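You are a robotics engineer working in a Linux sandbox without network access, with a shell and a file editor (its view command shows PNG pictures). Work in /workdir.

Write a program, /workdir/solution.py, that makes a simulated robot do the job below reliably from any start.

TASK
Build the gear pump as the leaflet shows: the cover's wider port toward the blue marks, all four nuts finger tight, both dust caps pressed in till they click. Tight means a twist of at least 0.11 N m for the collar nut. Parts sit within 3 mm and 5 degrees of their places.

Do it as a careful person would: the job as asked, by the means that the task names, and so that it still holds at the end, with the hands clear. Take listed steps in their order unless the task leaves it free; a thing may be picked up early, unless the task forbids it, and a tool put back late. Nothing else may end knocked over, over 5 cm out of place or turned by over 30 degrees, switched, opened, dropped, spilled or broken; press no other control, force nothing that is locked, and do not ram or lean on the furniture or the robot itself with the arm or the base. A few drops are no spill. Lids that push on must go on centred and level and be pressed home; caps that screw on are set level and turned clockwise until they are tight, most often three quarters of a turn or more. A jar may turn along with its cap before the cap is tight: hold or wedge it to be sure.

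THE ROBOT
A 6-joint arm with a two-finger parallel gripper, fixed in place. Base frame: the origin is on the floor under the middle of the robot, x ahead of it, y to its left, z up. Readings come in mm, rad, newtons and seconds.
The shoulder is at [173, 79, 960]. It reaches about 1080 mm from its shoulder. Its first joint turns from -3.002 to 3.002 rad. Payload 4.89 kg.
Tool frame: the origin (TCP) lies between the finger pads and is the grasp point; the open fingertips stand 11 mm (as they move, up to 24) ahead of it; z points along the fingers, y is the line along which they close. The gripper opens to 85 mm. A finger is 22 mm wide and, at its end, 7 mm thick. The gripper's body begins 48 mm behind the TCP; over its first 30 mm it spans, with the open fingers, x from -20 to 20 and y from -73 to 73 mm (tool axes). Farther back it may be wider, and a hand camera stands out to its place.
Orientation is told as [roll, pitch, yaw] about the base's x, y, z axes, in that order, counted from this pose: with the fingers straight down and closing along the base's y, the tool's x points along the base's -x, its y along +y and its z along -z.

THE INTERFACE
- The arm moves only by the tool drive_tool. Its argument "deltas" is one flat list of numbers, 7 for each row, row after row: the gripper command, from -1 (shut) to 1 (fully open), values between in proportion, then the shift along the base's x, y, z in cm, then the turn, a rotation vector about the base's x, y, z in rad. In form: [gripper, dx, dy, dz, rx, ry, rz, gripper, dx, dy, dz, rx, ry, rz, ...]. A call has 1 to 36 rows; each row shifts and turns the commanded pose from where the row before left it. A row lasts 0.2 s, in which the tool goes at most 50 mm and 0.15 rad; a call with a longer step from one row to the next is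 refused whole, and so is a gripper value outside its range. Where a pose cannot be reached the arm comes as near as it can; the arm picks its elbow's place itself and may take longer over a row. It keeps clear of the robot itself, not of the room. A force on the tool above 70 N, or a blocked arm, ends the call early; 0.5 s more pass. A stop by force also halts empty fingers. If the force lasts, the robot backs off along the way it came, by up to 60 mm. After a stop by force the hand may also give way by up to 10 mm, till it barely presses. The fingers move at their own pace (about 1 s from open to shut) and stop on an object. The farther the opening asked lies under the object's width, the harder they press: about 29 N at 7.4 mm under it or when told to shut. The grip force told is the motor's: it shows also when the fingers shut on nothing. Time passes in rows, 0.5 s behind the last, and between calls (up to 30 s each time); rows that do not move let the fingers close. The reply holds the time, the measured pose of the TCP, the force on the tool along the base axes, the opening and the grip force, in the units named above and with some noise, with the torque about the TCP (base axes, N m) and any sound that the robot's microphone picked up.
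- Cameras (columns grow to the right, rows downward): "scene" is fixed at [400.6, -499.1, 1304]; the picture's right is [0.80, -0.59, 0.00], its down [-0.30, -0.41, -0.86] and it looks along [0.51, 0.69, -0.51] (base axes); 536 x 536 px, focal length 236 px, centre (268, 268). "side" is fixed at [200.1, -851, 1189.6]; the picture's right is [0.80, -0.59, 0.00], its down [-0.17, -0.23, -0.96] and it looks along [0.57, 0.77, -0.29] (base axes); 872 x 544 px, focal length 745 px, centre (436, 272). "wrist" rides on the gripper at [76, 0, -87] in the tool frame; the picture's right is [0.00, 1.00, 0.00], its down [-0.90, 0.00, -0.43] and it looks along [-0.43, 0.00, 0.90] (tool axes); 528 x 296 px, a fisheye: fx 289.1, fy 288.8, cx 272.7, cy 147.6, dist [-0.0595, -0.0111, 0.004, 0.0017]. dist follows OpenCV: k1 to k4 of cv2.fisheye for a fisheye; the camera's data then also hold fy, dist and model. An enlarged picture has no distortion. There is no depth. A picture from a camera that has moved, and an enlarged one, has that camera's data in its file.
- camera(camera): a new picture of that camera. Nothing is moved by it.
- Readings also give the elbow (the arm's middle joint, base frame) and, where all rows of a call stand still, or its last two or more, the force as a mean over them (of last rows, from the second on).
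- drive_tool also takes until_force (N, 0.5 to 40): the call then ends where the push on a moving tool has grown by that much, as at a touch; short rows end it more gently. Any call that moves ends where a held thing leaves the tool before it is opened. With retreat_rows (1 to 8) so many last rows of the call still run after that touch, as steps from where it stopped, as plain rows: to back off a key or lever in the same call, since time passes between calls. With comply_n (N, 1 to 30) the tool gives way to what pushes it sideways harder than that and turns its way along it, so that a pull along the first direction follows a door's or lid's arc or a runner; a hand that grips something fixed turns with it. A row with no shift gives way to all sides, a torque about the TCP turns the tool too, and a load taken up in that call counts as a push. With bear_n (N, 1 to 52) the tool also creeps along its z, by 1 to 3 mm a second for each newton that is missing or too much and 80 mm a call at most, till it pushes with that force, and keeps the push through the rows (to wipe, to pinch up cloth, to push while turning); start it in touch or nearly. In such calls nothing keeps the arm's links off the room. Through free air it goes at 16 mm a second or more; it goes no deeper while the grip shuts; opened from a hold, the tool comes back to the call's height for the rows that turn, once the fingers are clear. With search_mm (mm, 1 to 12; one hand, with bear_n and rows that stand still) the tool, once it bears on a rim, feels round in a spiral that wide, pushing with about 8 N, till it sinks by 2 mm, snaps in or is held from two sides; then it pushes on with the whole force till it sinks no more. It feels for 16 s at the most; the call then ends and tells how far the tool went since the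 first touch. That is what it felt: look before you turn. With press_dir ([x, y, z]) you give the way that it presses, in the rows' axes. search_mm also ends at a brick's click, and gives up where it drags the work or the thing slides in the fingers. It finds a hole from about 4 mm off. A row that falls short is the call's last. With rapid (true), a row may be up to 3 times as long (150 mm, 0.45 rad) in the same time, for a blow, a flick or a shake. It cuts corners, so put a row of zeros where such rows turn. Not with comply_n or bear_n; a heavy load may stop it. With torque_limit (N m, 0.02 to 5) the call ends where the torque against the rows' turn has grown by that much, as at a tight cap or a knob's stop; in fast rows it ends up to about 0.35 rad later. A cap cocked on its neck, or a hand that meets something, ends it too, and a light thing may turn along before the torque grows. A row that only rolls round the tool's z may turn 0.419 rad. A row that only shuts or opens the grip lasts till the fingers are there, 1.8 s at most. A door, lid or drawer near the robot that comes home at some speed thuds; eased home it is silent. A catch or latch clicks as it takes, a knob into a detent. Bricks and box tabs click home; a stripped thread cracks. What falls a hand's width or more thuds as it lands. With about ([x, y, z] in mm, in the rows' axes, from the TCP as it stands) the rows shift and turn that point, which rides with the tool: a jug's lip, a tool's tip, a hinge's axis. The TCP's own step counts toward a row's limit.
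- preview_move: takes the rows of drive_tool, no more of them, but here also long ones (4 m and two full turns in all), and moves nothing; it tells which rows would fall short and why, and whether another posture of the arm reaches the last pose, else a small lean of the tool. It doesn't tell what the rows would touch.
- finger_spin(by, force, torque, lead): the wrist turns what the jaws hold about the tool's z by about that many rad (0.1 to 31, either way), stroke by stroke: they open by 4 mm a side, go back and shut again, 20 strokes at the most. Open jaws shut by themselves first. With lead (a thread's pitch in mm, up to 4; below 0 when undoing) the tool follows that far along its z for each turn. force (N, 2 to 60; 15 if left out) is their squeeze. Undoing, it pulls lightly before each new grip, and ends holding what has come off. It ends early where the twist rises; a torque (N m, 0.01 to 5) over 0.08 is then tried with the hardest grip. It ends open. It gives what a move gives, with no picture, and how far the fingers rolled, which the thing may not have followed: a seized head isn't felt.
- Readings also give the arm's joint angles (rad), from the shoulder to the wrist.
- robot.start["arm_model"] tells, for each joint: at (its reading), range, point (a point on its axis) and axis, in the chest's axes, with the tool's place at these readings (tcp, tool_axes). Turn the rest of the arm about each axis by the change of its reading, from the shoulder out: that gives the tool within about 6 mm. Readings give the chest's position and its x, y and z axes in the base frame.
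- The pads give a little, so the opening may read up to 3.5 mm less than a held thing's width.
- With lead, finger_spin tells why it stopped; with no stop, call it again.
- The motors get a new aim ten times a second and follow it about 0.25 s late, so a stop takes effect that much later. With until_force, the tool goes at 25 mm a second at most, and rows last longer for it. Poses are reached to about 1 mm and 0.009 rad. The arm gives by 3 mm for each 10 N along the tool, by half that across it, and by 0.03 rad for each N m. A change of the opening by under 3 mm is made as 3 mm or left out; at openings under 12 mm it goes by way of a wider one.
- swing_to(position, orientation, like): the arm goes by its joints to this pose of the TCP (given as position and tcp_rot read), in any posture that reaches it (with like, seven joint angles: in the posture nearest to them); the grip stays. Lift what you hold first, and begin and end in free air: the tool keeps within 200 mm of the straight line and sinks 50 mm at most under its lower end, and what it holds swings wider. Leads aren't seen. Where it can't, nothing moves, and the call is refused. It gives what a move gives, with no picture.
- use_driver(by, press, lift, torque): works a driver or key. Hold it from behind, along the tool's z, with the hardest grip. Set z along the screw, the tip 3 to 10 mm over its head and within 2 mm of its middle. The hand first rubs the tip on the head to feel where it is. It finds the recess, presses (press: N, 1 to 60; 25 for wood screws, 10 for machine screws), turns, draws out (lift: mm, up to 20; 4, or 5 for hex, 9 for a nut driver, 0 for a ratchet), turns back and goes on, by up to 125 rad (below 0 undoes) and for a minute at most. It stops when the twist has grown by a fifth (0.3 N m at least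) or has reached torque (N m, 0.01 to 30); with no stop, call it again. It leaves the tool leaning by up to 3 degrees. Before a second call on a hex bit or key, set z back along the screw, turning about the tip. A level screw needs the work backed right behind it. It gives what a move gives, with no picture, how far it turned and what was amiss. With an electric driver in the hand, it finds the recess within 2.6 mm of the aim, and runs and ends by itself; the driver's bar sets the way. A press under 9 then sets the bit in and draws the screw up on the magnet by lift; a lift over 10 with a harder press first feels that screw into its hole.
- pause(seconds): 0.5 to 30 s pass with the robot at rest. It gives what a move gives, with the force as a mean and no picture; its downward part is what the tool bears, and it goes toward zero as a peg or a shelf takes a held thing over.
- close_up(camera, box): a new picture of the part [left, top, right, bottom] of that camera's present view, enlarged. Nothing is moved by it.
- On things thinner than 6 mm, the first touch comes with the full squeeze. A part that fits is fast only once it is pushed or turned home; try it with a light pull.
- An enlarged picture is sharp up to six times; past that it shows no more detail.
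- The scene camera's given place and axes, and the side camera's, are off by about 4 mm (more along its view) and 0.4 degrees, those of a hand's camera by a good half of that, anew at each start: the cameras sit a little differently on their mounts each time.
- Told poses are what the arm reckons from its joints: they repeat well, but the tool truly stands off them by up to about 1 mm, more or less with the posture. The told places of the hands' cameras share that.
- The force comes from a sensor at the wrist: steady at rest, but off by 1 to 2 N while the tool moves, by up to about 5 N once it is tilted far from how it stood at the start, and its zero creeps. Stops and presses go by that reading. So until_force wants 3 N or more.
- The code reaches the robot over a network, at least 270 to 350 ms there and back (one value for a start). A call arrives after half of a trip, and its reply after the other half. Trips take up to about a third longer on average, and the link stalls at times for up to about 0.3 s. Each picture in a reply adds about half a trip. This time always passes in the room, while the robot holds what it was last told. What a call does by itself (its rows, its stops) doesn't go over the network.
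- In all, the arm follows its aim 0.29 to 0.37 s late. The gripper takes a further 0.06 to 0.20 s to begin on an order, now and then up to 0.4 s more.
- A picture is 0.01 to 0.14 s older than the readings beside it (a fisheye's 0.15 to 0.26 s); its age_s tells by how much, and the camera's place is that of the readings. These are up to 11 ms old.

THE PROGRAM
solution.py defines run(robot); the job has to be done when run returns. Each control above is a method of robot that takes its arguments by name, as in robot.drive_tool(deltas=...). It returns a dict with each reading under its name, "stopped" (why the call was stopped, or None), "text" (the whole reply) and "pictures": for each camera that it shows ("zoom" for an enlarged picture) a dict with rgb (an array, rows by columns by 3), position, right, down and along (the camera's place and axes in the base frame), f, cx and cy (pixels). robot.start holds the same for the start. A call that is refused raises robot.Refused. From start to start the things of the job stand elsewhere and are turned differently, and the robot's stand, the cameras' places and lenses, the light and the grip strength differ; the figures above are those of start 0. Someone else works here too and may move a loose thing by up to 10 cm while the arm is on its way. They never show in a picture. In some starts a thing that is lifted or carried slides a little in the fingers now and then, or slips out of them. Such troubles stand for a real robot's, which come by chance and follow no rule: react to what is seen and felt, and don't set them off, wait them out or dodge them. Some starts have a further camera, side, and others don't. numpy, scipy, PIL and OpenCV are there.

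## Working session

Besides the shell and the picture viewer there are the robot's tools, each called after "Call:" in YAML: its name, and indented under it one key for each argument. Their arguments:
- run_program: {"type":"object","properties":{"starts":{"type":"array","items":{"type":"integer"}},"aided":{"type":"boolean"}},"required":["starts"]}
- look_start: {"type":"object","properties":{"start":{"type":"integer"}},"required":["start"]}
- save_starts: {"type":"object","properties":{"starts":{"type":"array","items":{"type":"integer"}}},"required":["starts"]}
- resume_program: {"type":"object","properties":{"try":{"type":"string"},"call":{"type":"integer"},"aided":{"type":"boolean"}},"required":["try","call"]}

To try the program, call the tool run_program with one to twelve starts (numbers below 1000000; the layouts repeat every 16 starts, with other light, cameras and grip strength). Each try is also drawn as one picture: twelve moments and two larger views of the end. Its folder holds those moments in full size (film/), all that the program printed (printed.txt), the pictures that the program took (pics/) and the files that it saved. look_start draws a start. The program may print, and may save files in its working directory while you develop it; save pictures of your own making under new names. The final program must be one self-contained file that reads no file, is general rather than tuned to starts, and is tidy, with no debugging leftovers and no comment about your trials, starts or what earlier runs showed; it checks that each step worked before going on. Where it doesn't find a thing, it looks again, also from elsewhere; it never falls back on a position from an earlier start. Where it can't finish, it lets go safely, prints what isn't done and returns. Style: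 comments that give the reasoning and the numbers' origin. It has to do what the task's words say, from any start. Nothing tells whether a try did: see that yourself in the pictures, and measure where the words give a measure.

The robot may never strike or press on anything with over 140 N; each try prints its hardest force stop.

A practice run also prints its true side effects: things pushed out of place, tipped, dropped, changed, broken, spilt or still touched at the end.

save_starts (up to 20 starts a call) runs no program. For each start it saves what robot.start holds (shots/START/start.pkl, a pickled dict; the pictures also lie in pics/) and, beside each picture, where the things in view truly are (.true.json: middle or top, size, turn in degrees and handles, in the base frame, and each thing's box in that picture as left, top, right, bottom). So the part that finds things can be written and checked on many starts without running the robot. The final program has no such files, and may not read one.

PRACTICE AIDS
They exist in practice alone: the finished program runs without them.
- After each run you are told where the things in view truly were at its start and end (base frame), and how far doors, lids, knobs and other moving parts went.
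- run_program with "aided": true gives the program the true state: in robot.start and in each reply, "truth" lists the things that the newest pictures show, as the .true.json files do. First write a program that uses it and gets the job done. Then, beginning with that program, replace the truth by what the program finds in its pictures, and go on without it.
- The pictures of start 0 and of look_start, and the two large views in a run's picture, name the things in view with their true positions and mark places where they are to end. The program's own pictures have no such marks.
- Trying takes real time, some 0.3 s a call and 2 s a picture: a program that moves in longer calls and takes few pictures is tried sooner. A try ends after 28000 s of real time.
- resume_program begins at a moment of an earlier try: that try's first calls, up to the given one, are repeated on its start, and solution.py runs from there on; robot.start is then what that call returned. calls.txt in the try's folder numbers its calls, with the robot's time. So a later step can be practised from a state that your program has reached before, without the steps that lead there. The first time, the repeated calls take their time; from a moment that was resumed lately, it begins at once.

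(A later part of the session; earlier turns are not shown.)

Call:
run_program:
  starts: [120,121,122,123,124,125,126,131]

```text
start 120: the program ran to its end; ended at 1724 s after 449 calls; force stops 0; side effects: none; picture: runs/039_start120/film.png
truly, at the start (base frame, mm): dowel pin middle [859.0, -263.0, 775.0], turned -91.0 degrees; dowel pin middle [859.0, -305.0, 775.0], turned -91.0 degrees; drive gear middle [636.0, -31.0, 779.0], turned -112.0 degrees; idler gear middle [860.0, -215.0, 795.0], turned -91.0 degrees; thick gear housing middle [770.0, 101.0, 750.0], turned 104.0 degrees; centre plate middle [571.0, 319.0, 745.0], turned 138.0 degrees; narrow gear middle [581.0, -244.0, 745.0], turned 17.0 degrees; narrow gear middle [560.0, 6.0, 745.0], turned 32.0 degrees; thin gear housing middle [632.0, 155.0, 745.0], turned -88.0 degrees; pump cover middle [849.0, 354.0, 752.0], turned -163.0 degrees; collar nut middle [806.0, 21.0, 748.0], turned 37.0 degrees; collar nut middle [567.0, -316.0, 748.0], turned 113.0 degrees; collar nut middle [759.0, -450.0, 748.0], turned -10.0 degrees; collar nut middle [513.0, -296.0, 748.0], turned -176.0 degrees; inlet dust cap middle [709.0, -516.0, 751.0], turned -154.0 degrees; outlet dust cap middle [557.0, -386.0, 749.0], turned 2.0 degrees
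truly, at the end (base frame, mm): dowel pin middle [730.0, -14.0, 803.0], turned -71.0 degrees; dowel pin middle [730.0, -86.0, 803.0], turned -67.0 degrees; drive gear middle [730.0, -37.0, 793.0], turned 161.0 degrees; idler gear middle [730.0, -63.0, 803.0], turned -180.0 degrees; thick gear housing middle [730.0, -50.0, 796.0], turned 90.0 degrees; centre plate middle [730.0, -50.0, 811.0], turned 90.0 degrees; narrow gear middle [730.0, -63.0, 821.0], turned -45.0 degrees; narrow gear middle [730.0, -37.0, 821.0], turned 98.0 degrees; thin gear housing middle [730.0, -50.0, 821.0], turned 90.0 degrees; pump cover middle [730.0, -50.0, 838.0], turned -89.0 degrees; collar nut middle [710.0, -16.0, 858.0], turned -70.0 degrees; collar nut middle [750.0, -84.0, 858.0], turned 54.0 degrees; collar nut middle [710.0, -84.0, 858.0], turned -76.0 degrees; collar nut middle [750.0, -16.0, 858.0], turned 99.0 degrees; inlet dust cap middle [730.0, -37.0, 854.0], turned -19.0 degrees; outlet dust cap middle [730.0, -64.0, 854.0], turned -89.0 degrees
Trouble with the narrow gear: the narrow gear is not where it was.
The pump is built: the nuts are tight and the caps are home.

start 121: the program ran to its end; ended at 1984 s after 536 calls; force stops 0; side effects: none; picture: runs/039_start121/film.png
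truly, at the start (base frame, mm): dowel pin middle [820.0, -401.0, 775.0], turned -90.0 degrees; dowel pin middle [820.0, -443.0, 775.0], turned -90.0 degrees; drive gear middle [928.0, -184.0, 779.0], turned -48.0 degrees; idler gear middle [820.0, -353.0, 795.0], turned -90.0 degrees; thick gear housing middle [754.0, 117.0, 750.0], turned -113.0 degrees; centre plate middle [696.0, -35.0, 745.0], turned -84.0 degrees; narrow gear middle [889.0, 108.0, 745.0], turned 121.0 degrees; narrow gear middle [622.0, 93.0, 745.0], turned 82.0 degrees; thin gear housing middle [923.0, -91.0, 745.0], turned 68.0 degrees; pump cover middle [802.0, 280.0, 752.0], turned -89.0 degrees; collar nut middle [763.0, -491.0, 748.0], turned -143.0 degrees; collar nut middle [758.0, -372.0, 748.0], turned 2.0 degrees; collar nut middle [671.0, -160.0, 748.0], turned -48.0 degrees; collar nut middle [978.0, -263.0, 748.0], turned 37.0 degrees; inlet dust cap middle [756.0, -164.0, 751.0], turned 30.0 degrees; outlet dust cap middle [698.0, -249.0, 749.0], turned 39.0 degrees
truly, at the end (base frame, mm): dowel pin middle [830.0, -14.0, 802.0], turned -65.0 degrees; dowel pin middle [830.0, -86.0, 803.0], turned -61.0 degrees; drive gear middle [830.0, -37.0, 793.0], turned -126.0 degrees; idler gear middle [830.0, -63.0, 803.0], turned -145.0 degrees; thick gear housing middle [830.0, -50.0, 796.0], turned 90.0 degrees; centre plate middle [830.0, -50.0, 811.0], turned -90.0 degrees; narrow gear middle [830.0, -37.0, 821.0], turned -154.0 degrees; narrow gear middle [830.0, -63.0, 821.0], turned -9.0 degrees; thin gear housing middle [830.0, -50.0, 821.0], turned 90.0 degrees; pump cover middle [831.0, -50.0, 838.0], turned -90.0 degrees; collar nut middle [810.0, -84.0, 858.0], turned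 170.0 degrees; collar nut middle [850.0, -16.0, 858.0], turned -74.0 degrees; collar nut middle [810.0, -16.0, 858.0], turned -127.0 degrees; collar nut middle [850.0, -84.0, 858.0], turned -64.0 degrees; inlet dust cap middle [831.0, -37.0, 854.0], turned -45.0 degrees; outlet dust cap middle [831.0, -64.0, 854.0], turned -90.0 degrees
Trouble with the red cap: a move ended early: stopped in row 23: the held thing left the tool; the commanded pose is now the measured one.
The pump is built: the nuts are tight and the caps are home.

start 122: the program ran to its end; ended at 1746 s after 438 calls; force stops 0; side effects: none; picture: runs/039_start122/film.png
truly, at the start (base frame, mm): dowel pin middle [843.0, -229.0, 775.0], turned -124.0 degrees; dowel pin middle [820.0, -264.0, 775.0], turned -124.0 degrees; drive gear middle [770.0, -23.0, 779.0], turned 176.0 degrees; idler gear middle [870.0, -190.0, 795.0], turned -124.0 degrees; thick gear housing middle [879.0, 306.0, 750.0], turned 177.0 degrees; centre plate middle [779.0, 241.0, 745.0], turned 83.0 degrees; narrow gear middle [1022.0, -268.0, 745.0], turned -38.0 degrees; narrow gear middle [667.0, 43.0, 745.0], turned 163.0 degrees; thin gear housing middle [729.0, 458.0, 745.0], turned 133.0 degrees; pump cover middle [957.0, 432.0, 752.0], turned -136.0 degrees; collar nut middle [744.0, 160.0, 748.0], turned 102.0 degrees; collar nut middle [735.0, -134.0, 748.0], turned 71.0 degrees; collar nut middle [719.0, -87.0, 748.0], turned 108.0 degrees; collar nut middle [966.0, -370.0, 748.0], turned -154.0 degrees; inlet dust cap middle [961.0, -66.0, 751.0], turned -36.0 degrees; outlet dust cap middle [669.0, -88.0, 749.0], turned -163.0 degrees
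truly, at the end (base frame, mm): dowel pin middle [880.0, 136.0, 802.0], turned -105.0 degrees; dowel pin middle [880.0, 64.0, 802.0], turned -105.0 degrees; drive gear middle [880.0, 112.0, 793.0], turned 90.0 degrees; idler gear middle [880.0, 87.0, 803.0], turned 143.0 degrees; thick gear housing middle [880.0, 100.0, 796.0], turned -90.0 degrees; centre plate middle [880.0, 100.0, 811.0], turned 90.0 degrees; narrow gear middle [880.0, 87.0, 821.0], turned -117.0 degrees; narrow gear middle [880.0, 112.0, 821.0], turned -118.0 degrees; thin gear housing middle [880.0, 100.0, 821.0], turned -90.0 degrees; pump cover middle [880.0, 100.0, 838.0], turned -90.0 degrees; collar nut middle [860.0, 134.0, 858.0], turned -180.0 degrees; collar nut middle [900.0, 134.0, 858.0], turned 175.0 degrees; collar nut middle [900.0, 66.0, 858.0], turned -179.0 degrees; collar nut middle [860.0, 66.0, 858.0], turned -64.0 degrees; inlet dust cap middle [880.0, 113.0, 854.0], turned -126.0 degrees; outlet dust cap middle [880.0, 86.0, 854.0], turned -90.0 degrees
The pump is built: the nuts are tight and the caps are home.

start 123: the program ran to its end; ended at 2297 s after 643 calls; force stops 0; side effects: none; picture: runs/039_start123/film.png
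truly, at the start (base frame, mm): dowel pin middle [900.0, -262.0, 775.0], turned -90.0 degrees; dowel pin middle [900.0, -304.0, 775.0], turned -90.0 degrees; drive gear middle [766.0, -349.0, 779.0], turned -94.0 degrees; idler gear middle [900.0, -214.0, 795.0], turned -90.0 degrees; thick gear housing middle [722.0, 228.0, 750.0], turned 159.0 degrees; centre plate middle [876.0, 267.0, 745.0], turned 97.0 degrees; narrow gear middle [774.0, -244.0, 745.0], turned -77.0 degrees; narrow gear middle [806.0, 110.0, 745.0], turned 148.0 degrees; thin gear housing middle [735.0, 46.0, 745.0], turned -84.0 degrees; pump cover middle [728.0, 340.0, 752.0], turned -72.0 degrees; collar nut middle [806.0, -85.0, 748.0], turned -66.0 degrees; collar nut middle [827.0, -169.0, 748.0], turned 176.0 degrees; collar nut middle [670.0, -127.0, 748.0], turned 112.0 degrees; collar nut middle [715.0, -152.0, 748.0], turned -124.0 degrees; inlet dust cap middle [761.0, -168.0, 751.0], turned -91.0 degrees; outlet dust cap middle [884.0, -85.0, 749.0], turned -151.0 degrees
truly, at the end (base frame, mm): dowel pin middle [880.0, 86.0, 802.0], turned -74.0 degrees; dowel pin middle [880.0, 14.0, 802.0], turned -75.0 degrees; drive gear middle [880.0, 62.0, 793.0], turned 90.0 degrees; idler gear middle [880.0, 37.0, 803.0], turned -179.0 degrees; thick gear housing middle [880.0, 50.0, 796.0], turned -90.0 degrees; centre plate middle [880.0, 50.0, 811.0], turned 90.0 degrees; narrow gear middle [880.0, 38.0, 821.0], turned -153.0 degrees; narrow gear middle [880.0, 62.0, 821.0], turned 171.0 degrees; thin gear housing middle [880.0, 50.0, 821.0], turned 90.0 degrees; pump cover middle [880.0, 50.0, 838.0], turned -90.0 degrees; collar nut middle [860.0, 84.0, 858.0], turned 52.0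 degrees; collar nut middle [900.0, 16.0, 858.0], turned -63.0 degrees; collar nut middle [860.0, 16.0, 858.0], turned 111.0 degrees; collar nut middle [900.0, 84.0, 858.0], turned -11.0 degrees; inlet dust cap middle [880.0, 63.0, 854.0], turned -166.0 degrees; outlet dust cap middle [880.0, 36.0, 854.0], turned 97.0 degrees
Trouble with the drive gear: a move ended early: stopped in row 8: the held thing left the tool; the commanded pose is now the measured one.
Trouble with the drive gear: a move ended early: stopped in row 11: the held thing left the tool; the commanded pose is now the measured one.
Trouble with the narrow gear: a move ended early: stopped in row 18: the held thing left the tool; the commanded pose is now the measured one.
Trouble with the collar nut: a move ended early: stopped in row 9: the held thing left the tool; the commanded pose is now the measured one.
Trouble with the red cap: a move ended early: stopped in row 15: the held thing left the tool; the commanded pose is now the measured one.
The pump is built: the nuts are tight and the caps are home.

start 124: the program ran to its end; ended at 1890 s after 435 calls; force stops 0; side effects: none; picture: runs/039_start124/film.png
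truly, at the start (base frame, mm): dowel pin middle [800.0, -312.0, 775.0], turned -90.0 degrees; dowel pin middle [800.0, -354.0, 775.0], turned -90.0 degrees; drive gear middle [689.0, -85.0, 779.0], turned 68.0 degrees; idler gear middle [800.0, -264.0, 795.0], turned -90.0 degrees; thick gear housing middle [869.0, 283.0, 750.0], turned -167.0 degrees; centre plate middle [887.0, 118.0, 745.0], turned 6.0 degrees; narrow gear middle [853.0, -119.0, 745.0], turned 38.0 degrees; narrow gear middle [905.0, -6.0, 745.0], turned -141.0 degrees; thin gear housing middle [763.0, 252.0, 745.0], turned 72.0 degrees; pump cover middle [670.0, 28.0, 752.0], turned 178.0 degrees; collar nut middle [764.0, 104.0, 748.0], turned -107.0 degrees; collar nut middle [1022.0, -354.0, 748.0], turned -108.0 degrees; collar nut middle [643.0, -76.0, 748.0], turned -114.0 degrees; collar nut middle [601.0, -99.0, 748.0], turned -179.0 degrees; inlet dust cap middle [716.0, -302.0, 751.0], turned -52.0 degrees; outlet dust cap middle [971.0, -289.0, 749.0], turned -149.0 degrees
truly, at the end (base frame, mm): dowel pin middle [780.0, 36.0, 803.0], turned -60.0 degrees; dowel pin middle [780.0, -36.0, 803.0], turned -61.0 degrees; drive gear middle [780.0, 12.0, 793.0], turned 162.0 degrees; idler gear middle [780.0, -13.0, 803.0], turned 38.0 degrees; thick gear housing middle [780.0, 0.0, 796.0], turned -90.0 degrees; centre plate middle [780.0, 0.0, 811.0], turned 90.0 degrees; narrow gear middle [780.0, -13.0, 821.0], turned -45.0 degrees; narrow gear middle [780.0, 12.0, 821.0], turned -81.0 degrees; thin gear housing middle [780.0, 0.0, 821.0], turned 90.0 degrees; pump cover middle [780.0, 0.0, 838.0], turned -90.0 degrees; collar nut middle [800.0, 34.0, 858.0], turned 53.0 degrees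; collar nut middle [760.0, -34.0, 858.0], turned 176.0 degrees; collar nut middle [760.0, 34.0, 858.0], turned -1.0 degrees; collar nut middle [800.0, -34.0, 858.0], turned 121.0 degrees; inlet dust cap middle [781.0, 13.0, 854.0], turned 68.0 degrees; outlet dust cap middle [780.0, -14.0, 854.0], turned 91.0 degrees
The pump is built: the nuts are tight and the caps are home.

start 125: the program ran to its end; ended at 1661 s after 443 calls; force stops 0; side effects: none; picture: runs/039_start125/film.png
truly, at the start (base frame, mm): dowel pin middle [776.0, -244.0, 775.0], turned -76.0 degrees; dowel pin middle [786.0, -285.0, 775.0], turned -76.0 degrees; drive gear middle [680.0, -359.0, 779.0], turned 69.0 degrees; idler gear middle [764.0, -197.0, 795.0], turned -76.0 degrees; thick gear housing middle [637.0, 166.0, 750.0], turned -179.0 degrees; centre plate middle [786.0, 163.0, 745.0], turned -38.0 degrees; narrow gear middle [871.0, -57.0, 745.0], turned 50.0 degrees; narrow gear middle [878.0, 90.0, 745.0], turned 179.0 degrees; thin gear housing middle [645.0, -64.0, 745.0], turned 164.0 degrees; pump cover middle [808.0, 358.0, 752.0], turned -163.0 degrees; collar nut middle [555.0, 129.0, 748.0], turned 58.0 degrees; collar nut middle [980.0, -147.0, 748.0], turned -162.0 degrees; collar nut middle [685.0, -230.0, 748.0], turned 105.0 degrees; collar nut middle [638.0, 68.0, 748.0], turned 109.0 degrees; inlet dust cap middle [930.0, -243.0, 751.0], turned -56.0 degrees; outlet dust cap middle [762.0, -427.0, 749.0], turned 152.0 degrees
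truly, at the end (base frame, mm): dowel pin middle [780.0, 36.0, 803.0], turned -60.0 degrees; dowel pin middle [780.0, -36.0, 803.0], turned -63.0 degrees; drive gear middle [780.0, 13.0, 793.0], turned -162.0 degrees; idler gear middle [780.0, -13.0, 803.0], turned 38.0 degrees; thick gear housing middle [781.0, 0.0, 796.0], turned -90.0 degrees; centre plate middle [781.0, 0.0, 811.0], turned 90.0 degrees; narrow gear middle [780.0, 12.0, 821.0], turned 134.0 degrees; narrow gear middle [780.0, -13.0, 821.0], turned 99.0 degrees; thin gear housing middle [781.0, 0.0, 821.0], turned -90.0 degrees; pump cover middle [781.0, 0.0, 838.0], turned -90.0 degrees; collar nut middle [800.0, 34.0, 858.0], turned -19.0 degrees; collar nut middle [800.0, -34.0, 858.0], turned 115.0 degrees; collar nut middle [760.0, -34.0, 858.0], turned 104.0 degrees; collar nut middle [760.0, 34.0, 858.0], turned 49.0 degrees; inlet dust cap middle [781.0, 13.0, 854.0], turned -133.0 degrees; outlet dust cap middle [781.0, -14.0, 854.0], turned -90.0 degrees
Trouble with the cover: the cover did not come up: stopped in row 8: the held thing left the tool; the commanded pose is now the measured one.
The pump is built: the nuts are tight and the caps are home.

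start 126: the program ran to its end; ended at 2237 s after 560 calls; force stops 0; side effects: none; picture: runs/039_start126/film.png
truly, at the start (base frame, mm): dowel pin middle [773.0, -338.0, 775.0], turned -98.0 degrees; dowel pin middle [767.0, -380.0, 775.0], turned -98.0 degrees; drive gear middle [952.0, -30.0, 755.0], turned 78.0 degrees; idler gear middle [780.0, -290.0, 795.0], turned -98.0 degrees; thick gear housing middle [898.0, 169.0, 750.0], turned 143.0 degrees; centre plate middle [747.0, 382.0, 745.0], turned -150.0 degrees; narrow gear middle [752.0, -27.0, 745.0], turned -167.0 degrees; narrow gear middle [660.0, 55.0, 745.0], turned 43.0 degrees; thin gear housing middle [670.0, 130.0, 745.0], turned -14.0 degrees; pump cover middle [1017.0, 286.0, 752.0], turned 78.0 degrees; collar nut middle [854.0, -154.0, 748.0], turned 135.0 degrees; collar nut middle [687.0, -140.0, 748.0], turned 151.0 degrees; collar nut middle [673.0, -95.0, 748.0], turned -34.0 degrees; collar nut middle [748.0, 76.0, 748.0], turned -157.0 degrees; inlet dust cap middle [652.0, -13.0, 751.0], turned 91.0 degrees; outlet dust cap middle [766.0, -82.0, 749.0], turned -37.0 degrees
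truly, at the end (base frame, mm): dowel pin middle [830.0, 36.0, 803.0], turned -74.0 degrees; dowel pin middle [830.0, -36.0, 803.0], turned -69.0 degrees; drive gear middle [830.0, 13.0, 794.0], turned 127.0 degrees; idler gear middle [830.0, -13.0, 803.0], turned -180.0 degrees; thick gear housing middle [830.0, 0.0, 796.0], turned -90.0 degrees; centre plate middle [830.0, 0.0, 811.0], turned -90.0 degrees; narrow gear middle [830.0, 13.0, 821.0], turned -45.0 degrees; narrow gear middle [830.0, -12.0, 821.0], turned -45.0 degrees; thin gear housing middle [830.0, 0.0, 821.0], turned 90.0 degrees; pump cover middle [831.0, 0.0, 838.0], turned -90.0 degrees; collar nut middle [850.0, -34.0, 858.0], turned 61.0 degrees; collar nut middle [810.0, -34.0, 858.0], turned 59.0 degrees; collar nut middle [850.0, 34.0, 858.0], turned -124.0 degrees; collar nut middle [810.0, 34.0, 858.0], turned -60.0 degrees; inlet dust cap middle [831.0, 13.0, 854.0], turned -179.0 degrees; outlet dust cap middle [831.0, -14.0, 854.0], turned -91.0 degrees
Trouble with the drive gear: the drive gear has shifted in the fingers.
Trouble with the cover: the cover did not come up: stopped in row 6: the held thing left the tool; the commanded pose is now the measured one.
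Trouble with the collar nut: the collar nut is not where it was.
The pump is built: the nuts are tight and the caps are home.

start 131: the program ran to its end; ended at 1558 s after 416 calls; force stops 0; side effects: none; picture: runs/039_start131/film.png
truly, at the start (base frame, mm): dowel pin middle [761.0, 117.0, 775.0], turned -20.0 degrees; dowel pin middle [800.0, 103.0, 775.0], turned -20.0 degrees; drive gear middle [357.0, 432.0, 779.0], turned -136.0 degrees; idler gear middle [716.0, 133.0, 795.0], turned -20.0 degrees; thick gear housing middle [448.0, 522.0, 750.0], turned -76.0 degrees; centre plate middle [179.0, 650.0, 745.0], turned -170.0 degrees; narrow gear middle [606.0, 272.0, 745.0], turned 5.0 degrees; narrow gear middle [394.0, 214.0, 745.0], turned -57.0 degrees; thin gear housing middle [456.0, 285.0, 745.0], turned 101.0 degrees; pump cover middle [432.0, 741.0, 752.0], turned -83.0 degrees; collar nut middle [326.0, 369.0, 748.0], turned -173.0 degrees; collar nut middle [628.0, 100.0, 748.0], turned -68.0 degrees; collar nut middle [872.0, 221.0, 748.0], turned 51.0 degrees; collar nut middle [530.0, 181.0, 748.0], turned -22.0 degrees; inlet dust cap middle [667.0, 43.0, 751.0], turned -131.0 degrees; outlet dust cap middle [754.0, 255.0, 749.0], turned -110.0 degrees
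truly, at the end (base frame, mm): dowel pin middle [491.0, 400.0, 802.0], turned 15.0 degrees; dowel pin middle [542.0, 349.0, 802.0], turned 16.0 degrees; drive gear middle [507.0, 384.0, 793.0], turned -45.0 degrees; idler gear middle [525.0, 366.0, 803.0], turned -63.0 degrees; thick gear housing middle [516.0, 375.0, 796.0], turned 135.0 degrees; centre plate middle [516.0, 375.0, 811.0], turned 135.0 degrees; narrow gear middle [507.0, 384.0, 821.0], turned 121.0 degrees; narrow gear middle [525.0, 366.0, 821.0], turned -115.0 degrees; thin gear housing middle [517.0, 375.0, 821.0], turned -45.0 degrees; pump cover middle [516.0, 375.0, 838.0], turned -45.0 degrees; collar nut middle [478.0, 385.0, 858.0], turned 163.0 degrees; collar nut middle [506.0, 413.0, 858.0], turned -80.0 degrees; collar nut middle [526.0, 337.0, 858.0], turned 39.0 degrees; collar nut middle [554.0, 365.0, 858.0], turned -16.0 degrees; inlet dust cap middle [507.0, 384.0, 854.0], turned -176.0 degrees; outlet dust cap middle [526.0, 365.0, 854.0], turned 135.0 degrees
The pump is built: the nuts are tight and the caps are home.
```

Call:
run_program:
  starts: [127,128,129,130,132,133,134,135]

```text
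start 127: the program ran to its end; ended at 1645 s after 437 calls; force stops 0; side effects: none; picture: runs/040_start127/film.png
truly, at the start (base frame, mm): dowel pin middle [846.0, -225.0, 775.0], turned -58.0 degrees; dowel pin middle [869.0, -261.0, 775.0], turned -58.0 degrees; drive gear middle [540.0, -290.0, 779.0], turned -141.0 degrees; idler gear middle [821.0, -184.0, 795.0], turned -58.0 degrees; thick gear housing middle [823.0, 137.0, 750.0], turned 85.0 degrees; centre plate middle [627.0, 250.0, 745.0], turned 58.0 degrees; narrow gear middle [591.0, -89.0, 745.0], turned 145.0 degrees; narrow gear middle [639.0, -239.0, 745.0], turned 111.0 degrees; thin gear housing middle [622.0, 74.0, 745.0], turned 31.0 degrees; pump cover middle [870.0, 289.0, 752.0], turned 164.0 degrees; collar nut middle [601.0, -5.0, 748.0], turned -118.0 degrees; collar nut middle [524.0, 65.0, 748.0], turned -85.0 degrees; collar nut middle [846.0, -351.0, 748.0], turned -154.0 degrees; collar nut middle [686.0, -168.0, 748.0], turned 97.0 degrees; inlet dust cap middle [650.0, -18.0, 751.0], turned -35.0 degrees; outlet dust cap middle [550.0, -145.0, 749.0], turned -93.0 degrees
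truly, at the end (base frame, mm): dowel pin middle [730.0, 36.0, 803.0], turned -45.0 degrees; dowel pin middle [730.0, -36.0, 803.0], turned -45.0 degrees; drive gear middle [730.0, 13.0, 793.0], turned 162.0 degrees; idler gear middle [730.0, -13.0, 803.0], turned -142.0 degrees; thick gear housing middle [730.0, 0.0, 796.0], turned 90.0 degrees; centre plate middle [731.0, 0.0, 811.0], turned 90.0 degrees; narrow gear middle [730.0, 13.0, 821.0], turned -117.0 degrees; narrow gear middle [730.0, -13.0, 821.0], turned 63.0 degrees; thin gear housing middle [731.0, 0.0, 821.0], turned 90.0 degrees; pump cover middle [730.0, 0.0, 838.0], turned -90.0 degrees; collar nut middle [710.0, 34.0, 858.0], turned -10.0 degrees; collar nut middle [750.0, 34.0, 858.0], turned -18.0 degrees; collar nut middle [710.0, -34.0, 858.0], turned 106.0 degrees; collar nut middle [750.0, -34.0, 858.0], turned -6.0 degrees; inlet dust cap middle [730.0, 13.0, 854.0], turned -64.0 degrees; outlet dust cap middle [731.0, -14.0, 854.0], turned -89.0 degrees
Trouble with the blue cap: the blue cap is not where it was.
The pump is built: the nuts are tight and the caps are home.

start 128: the program ran to its end; ended at 1678 s after 434 calls; force stops 0; side effects: none; picture: runs/040_start128/film.png
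truly, at the start (base frame, mm): dowel pin middle [876.0, -372.0, 775.0], turned -94.0 degrees; dowel pin middle [873.0, -414.0, 775.0], turned -94.0 degrees; drive gear middle [889.0, -3.0, 779.0], turned 83.0 degrees; idler gear middle [880.0, -325.0, 795.0], turned -94.0 degrees; thick gear housing middle [694.0, -1.0, 750.0], turned 99.0 degrees; centre plate middle [745.0, 218.0, 745.0], turned 45.0 degrees; narrow gear middle [921.0, -201.0, 745.0], turned -83.0 degrees; narrow gear middle [777.0, -179.0, 745.0], turned 103.0 degrees; thin gear housing middle [967.0, 206.0, 745.0], turned -83.0 degrees; pump cover middle [635.0, 135.0, 752.0], turned 100.0 degrees; collar nut middle [668.0, -295.0, 748.0], turned 62.0 degrees; collar nut middle [936.0, -455.0, 748.0], turned 71.0 degrees; collar nut middle [851.0, -186.0, 748.0], turned 175.0 degrees; inlet dust cap middle [759.0, -82.0, 751.0], turned -82.0 degrees; outlet dust cap middle [936.0, -112.0, 749.0], turned 129.0 degrees
truly, at the end (base frame, mm): dowel pin middle [830.0, -14.0, 802.0], turned -75.0 degrees; dowel pin middle [830.0, -86.0, 803.0], turned -61.0 degrees; drive gear middle [830.0, -37.0, 793.0], turned -18.0 degrees; idler gear middle [830.0, -63.0, 803.0], turned -179.0 degrees; thick gear housing middle [830.0, -50.0, 796.0], turned 90.0 degrees; centre plate middle [830.0, -50.0, 811.0], turned -90.0 degrees; narrow gear middle [830.0, -63.0, 821.0], turned -152.0 degrees; narrow gear middle [830.0, -37.0, 821.0], turned -153.0 degrees; thin gear housing middle [831.0, -50.0, 821.0], turned 90.0 degrees; pump cover middle [831.0, -50.0, 838.0], turned -90.0 degrees; collar nut middle [850.0, -16.0, 858.0], turned -11.0 degrees; collar nut middle [810.0, -16.0, 858.0], turned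 175.0 degrees; collar nut middle [810.0, -84.0, 858.0], turned -11.0 degrees; collar nut middle [850.0, -84.0, 858.0], turned 118.0 degrees; inlet dust cap middle [831.0, -37.0, 854.0], turned -37.0 degrees; outlet dust cap middle [831.0, -64.0, 854.0], turned 87.0 degrees
The pump is built: the nuts are tight and the caps are home.

start 129: the program ran to its end; ended at 1692 s after 439 calls; force stops 0; side effects: none; picture: runs/040_start129/film.png
truly, at the start (base frame, mm): dowel pin middle [827.0, -279.0, 775.0], turned -90.0 degrees; dowel pin middle [827.0, -321.0, 775.0], turned -90.0 degrees; drive gear middle [694.0, -270.0, 779.0], turned -158.0 degrees; idler gear middle [827.0, -231.0, 795.0], turned -90.0 degrees; thick gear housing middle [568.0, 76.0, 750.0], turned 4.0 degrees; centre plate middle [618.0, 272.0, 745.0], turned 60.0 degrees; narrow gear middle [544.0, 159.0, 745.0], turned -61.0 degrees; narrow gear middle [710.0, -406.0, 745.0], turned 46.0 degrees; thin gear housing middle [554.0, -124.0, 745.0], turned -113.0 degrees; pump cover middle [839.0, 307.0, 752.0], turned 133.0 degrees; collar nut middle [540.0, -342.0, 748.0], turned -165.0 degrees; collar nut middle [769.0, 127.0, 748.0], turned 159.0 degrees; collar nut middle [650.0, -365.0, 748.0], turned 85.0 degrees; collar nut middle [605.0, -290.0, 748.0], turned 121.0 degrees; inlet dust cap middle [539.0, -211.0, 751.0], turned -172.0 degrees; outlet dust cap middle [796.0, -91.0, 749.0], turned -68.0 degrees
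truly, at the end (base frame, mm): dowel pin middle [730.0, 36.0, 803.0], turned -72.0 degrees; dowel pin middle [730.0, -36.0, 803.0], turned -66.0 degrees; drive gear middle [730.0, 12.0, 794.0], turned -52.0 degrees; idler gear middle [730.0, -13.0, 804.0], turned -179.0 degrees; thick gear housing middle [730.0, -1.0, 796.0], turned -90.0 degrees; centre plate middle [730.0, -1.0, 811.0], turned -90.0 degrees; narrow gear middle [730.0, 12.0, 821.0], turned 27.0 degrees; narrow gear middle [730.0, -13.0, 821.0], turned 171.0 degrees; thin gear housing middle [730.0, -1.0, 821.0], turned 90.0 degrees; pump cover middle [729.0, -1.0, 838.0], turned -90.0 degrees; collar nut middle [710.0, -34.0, 858.0], turned 44.0 degrees; collar nut middle [710.0, 34.0, 858.0], turned -22.0 degrees; collar nut middle [750.0, 34.0, 858.0], turned 148.0 degrees; collar nut middle [750.0, -34.0, 858.0], turned 53.0 degrees; inlet dust cap middle [729.0, 12.0, 854.0], turned 129.0 degrees; outlet dust cap middle [729.0, -15.0, 854.0], turned 91.0 degrees
Trouble with the narrow gear: the narrow gear is not where it was.
The pump is built: the nuts are tight and the caps are home.

start 130: the program ran to its end; ended at 2098 s after 603 calls; force stops 0; side effects: none; picture: runs/040_start130/film.png
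truly, at the start (base frame, mm): dowel pin middle [834.0, -439.0, 775.0], turned -91.0 degrees; dowel pin middle [834.0, -481.0, 775.0], turned -91.0 degrees; drive gear middle [989.0, -201.0, 779.0], turned 163.0 degrees; idler gear middle [835.0, -391.0, 795.0], turned -91.0 degrees; thick gear housing middle [938.0, 241.0, 750.0], turned 122.0 degrees; centre plate middle [740.0, 174.0, 745.0], turned 1.0 degrees; narrow gear middle [689.0, -405.0, 745.0], turned 109.0 degrees; narrow gear middle [952.0, -90.0, 745.0], turned 63.0 degrees; thin gear housing middle [753.0, 29.0, 745.0], turned 178.0 degrees; pump cover middle [982.0, 42.0, 752.0], turned 47.0 degrees; collar nut middle [699.0, -519.0, 748.0], turned 134.0 degrees; collar nut middle [682.0, -86.0, 748.0], turned 131.0 degrees; collar nut middle [873.0, -213.0, 748.0], turned 169.0 degrees; collar nut middle [1050.0, -375.0, 748.0], turned 156.0 degrees; inlet dust cap middle [815.0, -106.0, 751.0], turned 65.0 degrees; outlet dust cap middle [1057.0, -225.0, 749.0], turned -57.0 degrees
truly, at the end (base frame, mm): dowel pin middle [880.0, -64.0, 803.0], turned -64.0 degrees; dowel pin middle [880.0, -136.0, 803.0], turned -61.0 degrees; drive gear middle [880.0, -87.0, 793.0], turned -126.0 degrees; idler gear middle [880.0, -113.0, 803.0], turned -144.0 degrees; thick gear housing middle [881.0, -100.0, 796.0], turned 90.0 degrees; centre plate middle [881.0, -100.0, 811.0], turned -90.0 degrees; narrow gear middle [880.0, -112.0, 821.0], turned 63.0 degrees; narrow gear middle [880.0, -87.0, 821.0], turned 135.0 degrees; thin gear housing middle [881.0, -100.0, 821.0], turned 90.0 degrees; pump cover middle [880.0, -100.0, 838.0], turned -90.0 degrees; collar nut middle [860.0, -134.0, 858.0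], turned 42.0 degrees; collar nut middle [900.0, -134.0, 858.0], turned 54.0 degrees; collar nut middle [860.0, -66.0, 858.0], turned -10.0 degrees; collar nut middle [900.0, -66.0, 858.0], turned 41.0 degrees; inlet dust cap middle [880.0, -87.0, 854.0], turned 140.0 degrees; outlet dust cap middle [880.0, -114.0, 854.0], turned -116.0 degrees
Trouble with the narrow gear: a move ended early: stopped in row 6: the held thing left the tool; the commanded pose is now the measured one.
Trouble with the collar nut: a move ended early: stopped in row 9: the held thing left the tool; the commanded pose is now the measured one.
Trouble with the red cap: a move ended early: stopped in row 18: the held thing left the tool; the commanded pose is now the measured one.
The pump is built: the nuts are tight and the caps are home.

start 132: the program ran to its end; ended at 1764 s after 475 calls; force stops 0; side effects: none; picture: runs/040_start132/film.png
truly, at the start (base frame, mm): dowel pin middle [819.0, -459.0, 775.0], turned -79.0 degrees; dowel pin middle [827.0, -500.0, 775.0], turned -79.0 degrees; drive gear middle [921.0, -16.0, 779.0], turned -67.0 degrees; idler gear middle [810.0, -412.0, 795.0], turned -79.0 degrees; thick gear housing middle [664.0, 25.0, 750.0], turned 13.0 degrees; centre plate middle [814.0, 302.0, 745.0], turned 155.0 degrees; narrow gear middle [937.0, -147.0, 745.0], turned -24.0 degrees; narrow gear middle [920.0, -384.0, 745.0], turned 26.0 degrees; thin gear housing middle [625.0, -245.0, 745.0], turned 95.0 degrees; pump cover middle [899.0, 111.0, 752.0], turned 87.0 degrees; collar nut middle [745.0, -45.0, 748.0], turned 161.0 degrees; collar nut middle [713.0, -500.0, 748.0], turned -67.0 degrees; collar nut middle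 [809.0, -263.0, 748.0], turned 148.0 degrees; collar nut middle [888.0, -190.0, 748.0], turned 6.0 degrees; inlet dust cap middle [698.0, -202.0, 751.0], turned -119.0 degrees; outlet dust cap middle [847.0, -227.0, 749.0], turned 73.0 degrees
truly, at the end (base frame, mm): dowel pin middle [830.0, -64.0, 803.0], turned -45.0 degrees; dowel pin middle [830.0, -136.0, 802.0], turned -45.0 degrees; drive gear middle [830.0, -87.0, 793.0], turned 19.0 degrees; idler gear middle [830.0, -113.0, 803.0], turned -143.0 degrees; thick gear housing middle [830.0, -100.0, 796.0], turned -90.0 degrees; centre plate middle [830.0, -100.0, 811.0], turned 90.0 degrees; narrow gear middle [830.0, -87.0, 821.0], turned 60.0 degrees; narrow gear middle [830.0, -113.0, 821.0], turned -45.0 degrees; thin gear housing middle [831.0, -100.0, 821.0], turned 90.0 degrees; pump cover middle [830.0, -100.0, 838.0], turned -90.0 degrees; collar nut middle [810.0, -66.0, 858.0], turned 58.0 degrees; collar nut middle [810.0, -134.0, 858.0], turned -124.0 degrees; collar nut middle [850.0, -66.0, 858.0], turned 53.0 degrees; collar nut middle [850.0, -134.0, 858.0], turned -60.0 degrees; inlet dust cap middle [830.0, -87.0, 854.0], turned 164.0 degrees; outlet dust cap middle [830.0, -114.0, 854.0], turned -91.0 degrees
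Trouble with the cover: the cover is not where it was.
The pump is built: the nuts are tight and the caps are home.

start 133: the program ran to its end; ended at 1582 s after 417 calls; force stops 0; side effects: none; picture: runs/040_start133/film.png
truly, at the start (base frame, mm): dowel pin middle [706.0, -364.0, 775.0], turned -106.0 degrees; dowel pin middle [694.0, -404.0, 775.0], turned -106.0 degrees; drive gear middle [736.0, -185.0, 754.0], turned -80.0 degrees; idler gear middle [720.0, -318.0, 795.0], turned -106.0 degrees; thick gear housing middle [583.0, -79.0, 750.0], turned 93.0 degrees; centre plate middle [660.0, 122.0, 745.0], turned -13.0 degrees; narrow gear middle [612.0, -229.0, 745.0], turned -90.0 degrees; narrow gear middle [757.0, -198.0, 745.0], turned 178.0 degrees; thin gear housing middle [812.0, 122.0, 745.0], turned 153.0 degrees; pump cover middle [728.0, 313.0, 752.0], turned 1.0 degrees; collar nut middle [707.0, -203.0, 748.0], turned 103.0 degrees; collar nut middle [658.0, -132.0, 748.0], turned -156.0 degrees; collar nut middle [799.0, -427.0, 748.0], turned -132.0 degrees; collar nut middle [664.0, -461.0, 748.0], turned -48.0 degrees; inlet dust cap middle [744.0, -490.0, 751.0], turned 90.0 degrees; outlet dust cap middle [649.0, -176.0, 749.0], turned -76.0 degrees
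truly, at the end (base frame, mm): dowel pin middle [730.0, -14.0, 802.0], turned -70.0 degrees; dowel pin middle [730.0, -86.0, 803.0], turned -74.0 degrees; drive gear middle [730.0, -37.0, 793.0], turned 127.0 degrees; idler gear middle [730.0, -63.0, 803.0], turned 180.0 degrees; thick gear housing middle [731.0, -51.0, 796.0], turned 90.0 degrees; centre plate middle [731.0, -50.0, 811.0], turned -90.0 degrees; narrow gear middle [730.0, -63.0, 821.0], turned -152.0 degrees; narrow gear middle [730.0, -38.0, 821.0], turned -82.0 degrees; thin gear housing middle [730.0, -50.0, 821.0], turned 90.0 degrees; pump cover middle [730.0, -50.0, 838.0], turned -90.0 degrees; collar nut middle [750.0, -84.0, 858.0], turned -7.0 degrees; collar nut middle [710.0, -16.0, 858.0], turned 108.0 degrees; collar nut middle [750.0, -16.0, 858.0], turned 161.0 degrees; collar nut middle [710.0, -84.0, 858.0], turned -138.0 degrees; inlet dust cap middle [730.0, -37.0, 854.0], turned 29.0 degrees; outlet dust cap middle [730.0, -64.0, 854.0], turned -90.0 degrees
The pump is built: the nuts are tight and the caps are home.

start 134: the program ran to its end; ended at 1842 s after 501 calls; force stops 0; side effects: none; picture: runs/040_start134/film.png
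truly, at the start (base frame, mm): dowel pin middle [860.0, -284.0, 775.0], turned -99.0 degrees; dowel pin middle [854.0, -326.0, 775.0], turned -99.0 degrees; drive gear middle [774.0, -292.0, 779.0], turned -72.0 degrees; idler gear middle [868.0, -237.0, 795.0], turned -99.0 degrees; thick gear housing middle [925.0, 310.0, 750.0], turned -5.0 degrees; centre plate middle [794.0, 342.0, 745.0], turned -103.0 degrees; narrow gear middle [669.0, -159.0, 745.0], turned 39.0 degrees; narrow gear middle [791.0, -154.0, 745.0], turned -110.0 degrees; thin gear housing middle [700.0, 209.0, 745.0], turned -157.0 degrees; pump cover middle [987.0, 416.0, 752.0], turned 79.0 degrees; collar nut middle [813.0, 146.0, 748.0], turned -22.0 degrees; collar nut middle [773.0, 83.0, 748.0], turned 65.0 degrees; collar nut middle [769.0, 12.0, 748.0], turned 97.0 degrees; collar nut middle [836.0, -85.0, 748.0], turned 119.0 degrees; inlet dust cap middle [667.0, -379.0, 751.0], turned 2.0 degrees; outlet dust cap middle [946.0, -127.0, 749.0], turned -169.0 degrees
truly, at the end (base frame, mm): dowel pin middle [880.0, 86.0, 803.0], turned -72.0 degrees; dowel pin middle [880.0, 14.0, 803.0], turned -169.0 degrees; drive gear middle [880.0, 63.0, 794.0], turned 53.0 degrees; idler gear middle [880.0, 37.0, 803.0], turned 0.0 degrees; thick gear housing middle [880.0, 50.0, 796.0], turned -90.0 degrees; centre plate middle [880.0, 50.0, 811.0], turned -90.0 degrees; narrow gear middle [881.0, 37.0, 821.0], turned 135.0 degrees; narrow gear middle [880.0, 63.0, 821.0], turned -9.0 degrees; thin gear housing middle [881.0, 50.0, 821.0], turned -90.0 degrees; pump cover middle [881.0, 50.0, 838.0], turned -90.0 degrees; collar nut middle [860.0, 84.0, 858.0], turned -70.0 degrees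; collar nut middle [900.0, 84.0, 858.0], turned -22.0 degrees; collar nut middle [860.0, 16.0, 858.0], turned 42.0 degrees; collar nut middle [900.0, 16.0, 858.0], turned 111.0 degrees; inlet dust cap middle [881.0, 63.0, 854.0], turned -58.0 degrees; outlet dust cap middle [881.0, 36.0, 854.0], turned 179.0 degrees
Trouble with the dowel pin: a move ended early: stopped in row 18: the held thing left the tool; the commanded pose is now the measured one.
Trouble with the centre plate: the centre plate is not where it was.
The pump is built: the nuts are tight and the caps are home.

start 135: the program ran to its end; ended at 1909 s after 513 calls; force stops 0; side effects: none; picture: runs/040_start135/film.png
truly, at the start (base frame, mm): dowel pin middle [827.0, -437.0, 775.0], turned -83.0 degrees; dowel pin middle [832.0, -478.0, 775.0], turned -83.0 degrees; drive gear middle [740.0, -150.0, 779.0], turned 43.0 degrees; idler gear middle [821.0, -389.0, 795.0], turned -83.0 degrees; thick gear housing middle [748.0, 48.0, 750.0], turned -77.0 degrees; centre plate middle [911.0, 334.0, 745.0], turned -124.0 degrees; narrow gear middle [813.0, -187.0, 745.0], turned -49.0 degrees; narrow gear middle [974.0, -215.0, 745.0], turned 103.0 degrees; thin gear housing middle [908.0, 194.0, 745.0], turned -29.0 degrees; pump cover middle [977.0, 38.0, 752.0], turned -35.0 degrees; collar nut middle [828.0, 11.0, 748.0], turned 42.0 degrees; collar nut middle [977.0, -291.0, 748.0], turned -24.0 degrees; collar nut middle [698.0, -391.0, 748.0], turned -169.0 degrees; collar nut middle [743.0, -253.0, 748.0], turned 33.0 degrees; inlet dust cap middle [823.0, -110.0, 751.0], turned 0.0 degrees; outlet dust cap middle [728.0, -458.0, 749.0], turned -47.0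 degrees
truly, at the end (base frame, mm): dowel pin middle [930.0, -64.0, 802.0], turned -61.0 degrees; dowel pin middle [930.0, -136.0, 802.0], turned -45.0 degrees; drive gear middle [930.0, -87.0, 793.0], turned -21.0 degrees; idler gear middle [930.0, -113.0, 803.0], turned -143.0 degrees; thick gear housing middle [931.0, -100.0, 796.0], turned -90.0 degrees; centre plate middle [930.0, -100.0, 811.0], turned 90.0 degrees; narrow gear middle [930.0, -87.0, 821.0], turned 63.0 degrees; narrow gear middle [930.0, -113.0, 821.0], turned 63.0 degrees; thin gear housing middle [930.0, -100.0, 821.0], turned -90.0 degrees; pump cover middle [930.0, -100.0, 838.0], turned -90.0 degrees; collar nut middle [910.0, -66.0, 858.0], turned -71.0 degrees; collar nut middle [950.0, -134.0, 858.0], turned -127.0 degrees; collar nut middle [910.0, -134.0, 858.0], turned 105.0 degrees; collar nut middle [950.0, -66.0, 858.0], turned -77.0 degrees; inlet dust cap middle [930.0, -87.0, 854.0], turned -74.0 degrees; outlet dust cap middle [930.0, -114.0, 854.0], turned 89.0 degrees
Trouble with the drive gear: the drive gear did not come up: stopped in row 7: the held thing left the tool; the commanded pose is now the measured one.
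Trouble with the collar nut: a move ended early: stopped in row 14: the held thing left the tool; the commanded pose is now the measured one.
The pump is built: the nuts are tight and the caps are home.
```

```bash
cd /workdir && md5sum solution.py dev/final_v8.py && wc -l solution.py && python3 -m py_compile solution.py && echo compiled && grep -nE "open\(|pickle|truth|imwrite|\.save\(|np\.load" solution.py | head
```

```text
71743b9901b00fec4dcb747126f3e753  solution.py
71743b9901b00fec4dcb747126f3e753  dev/final_v8.py
2112 solution.py
compiled
```

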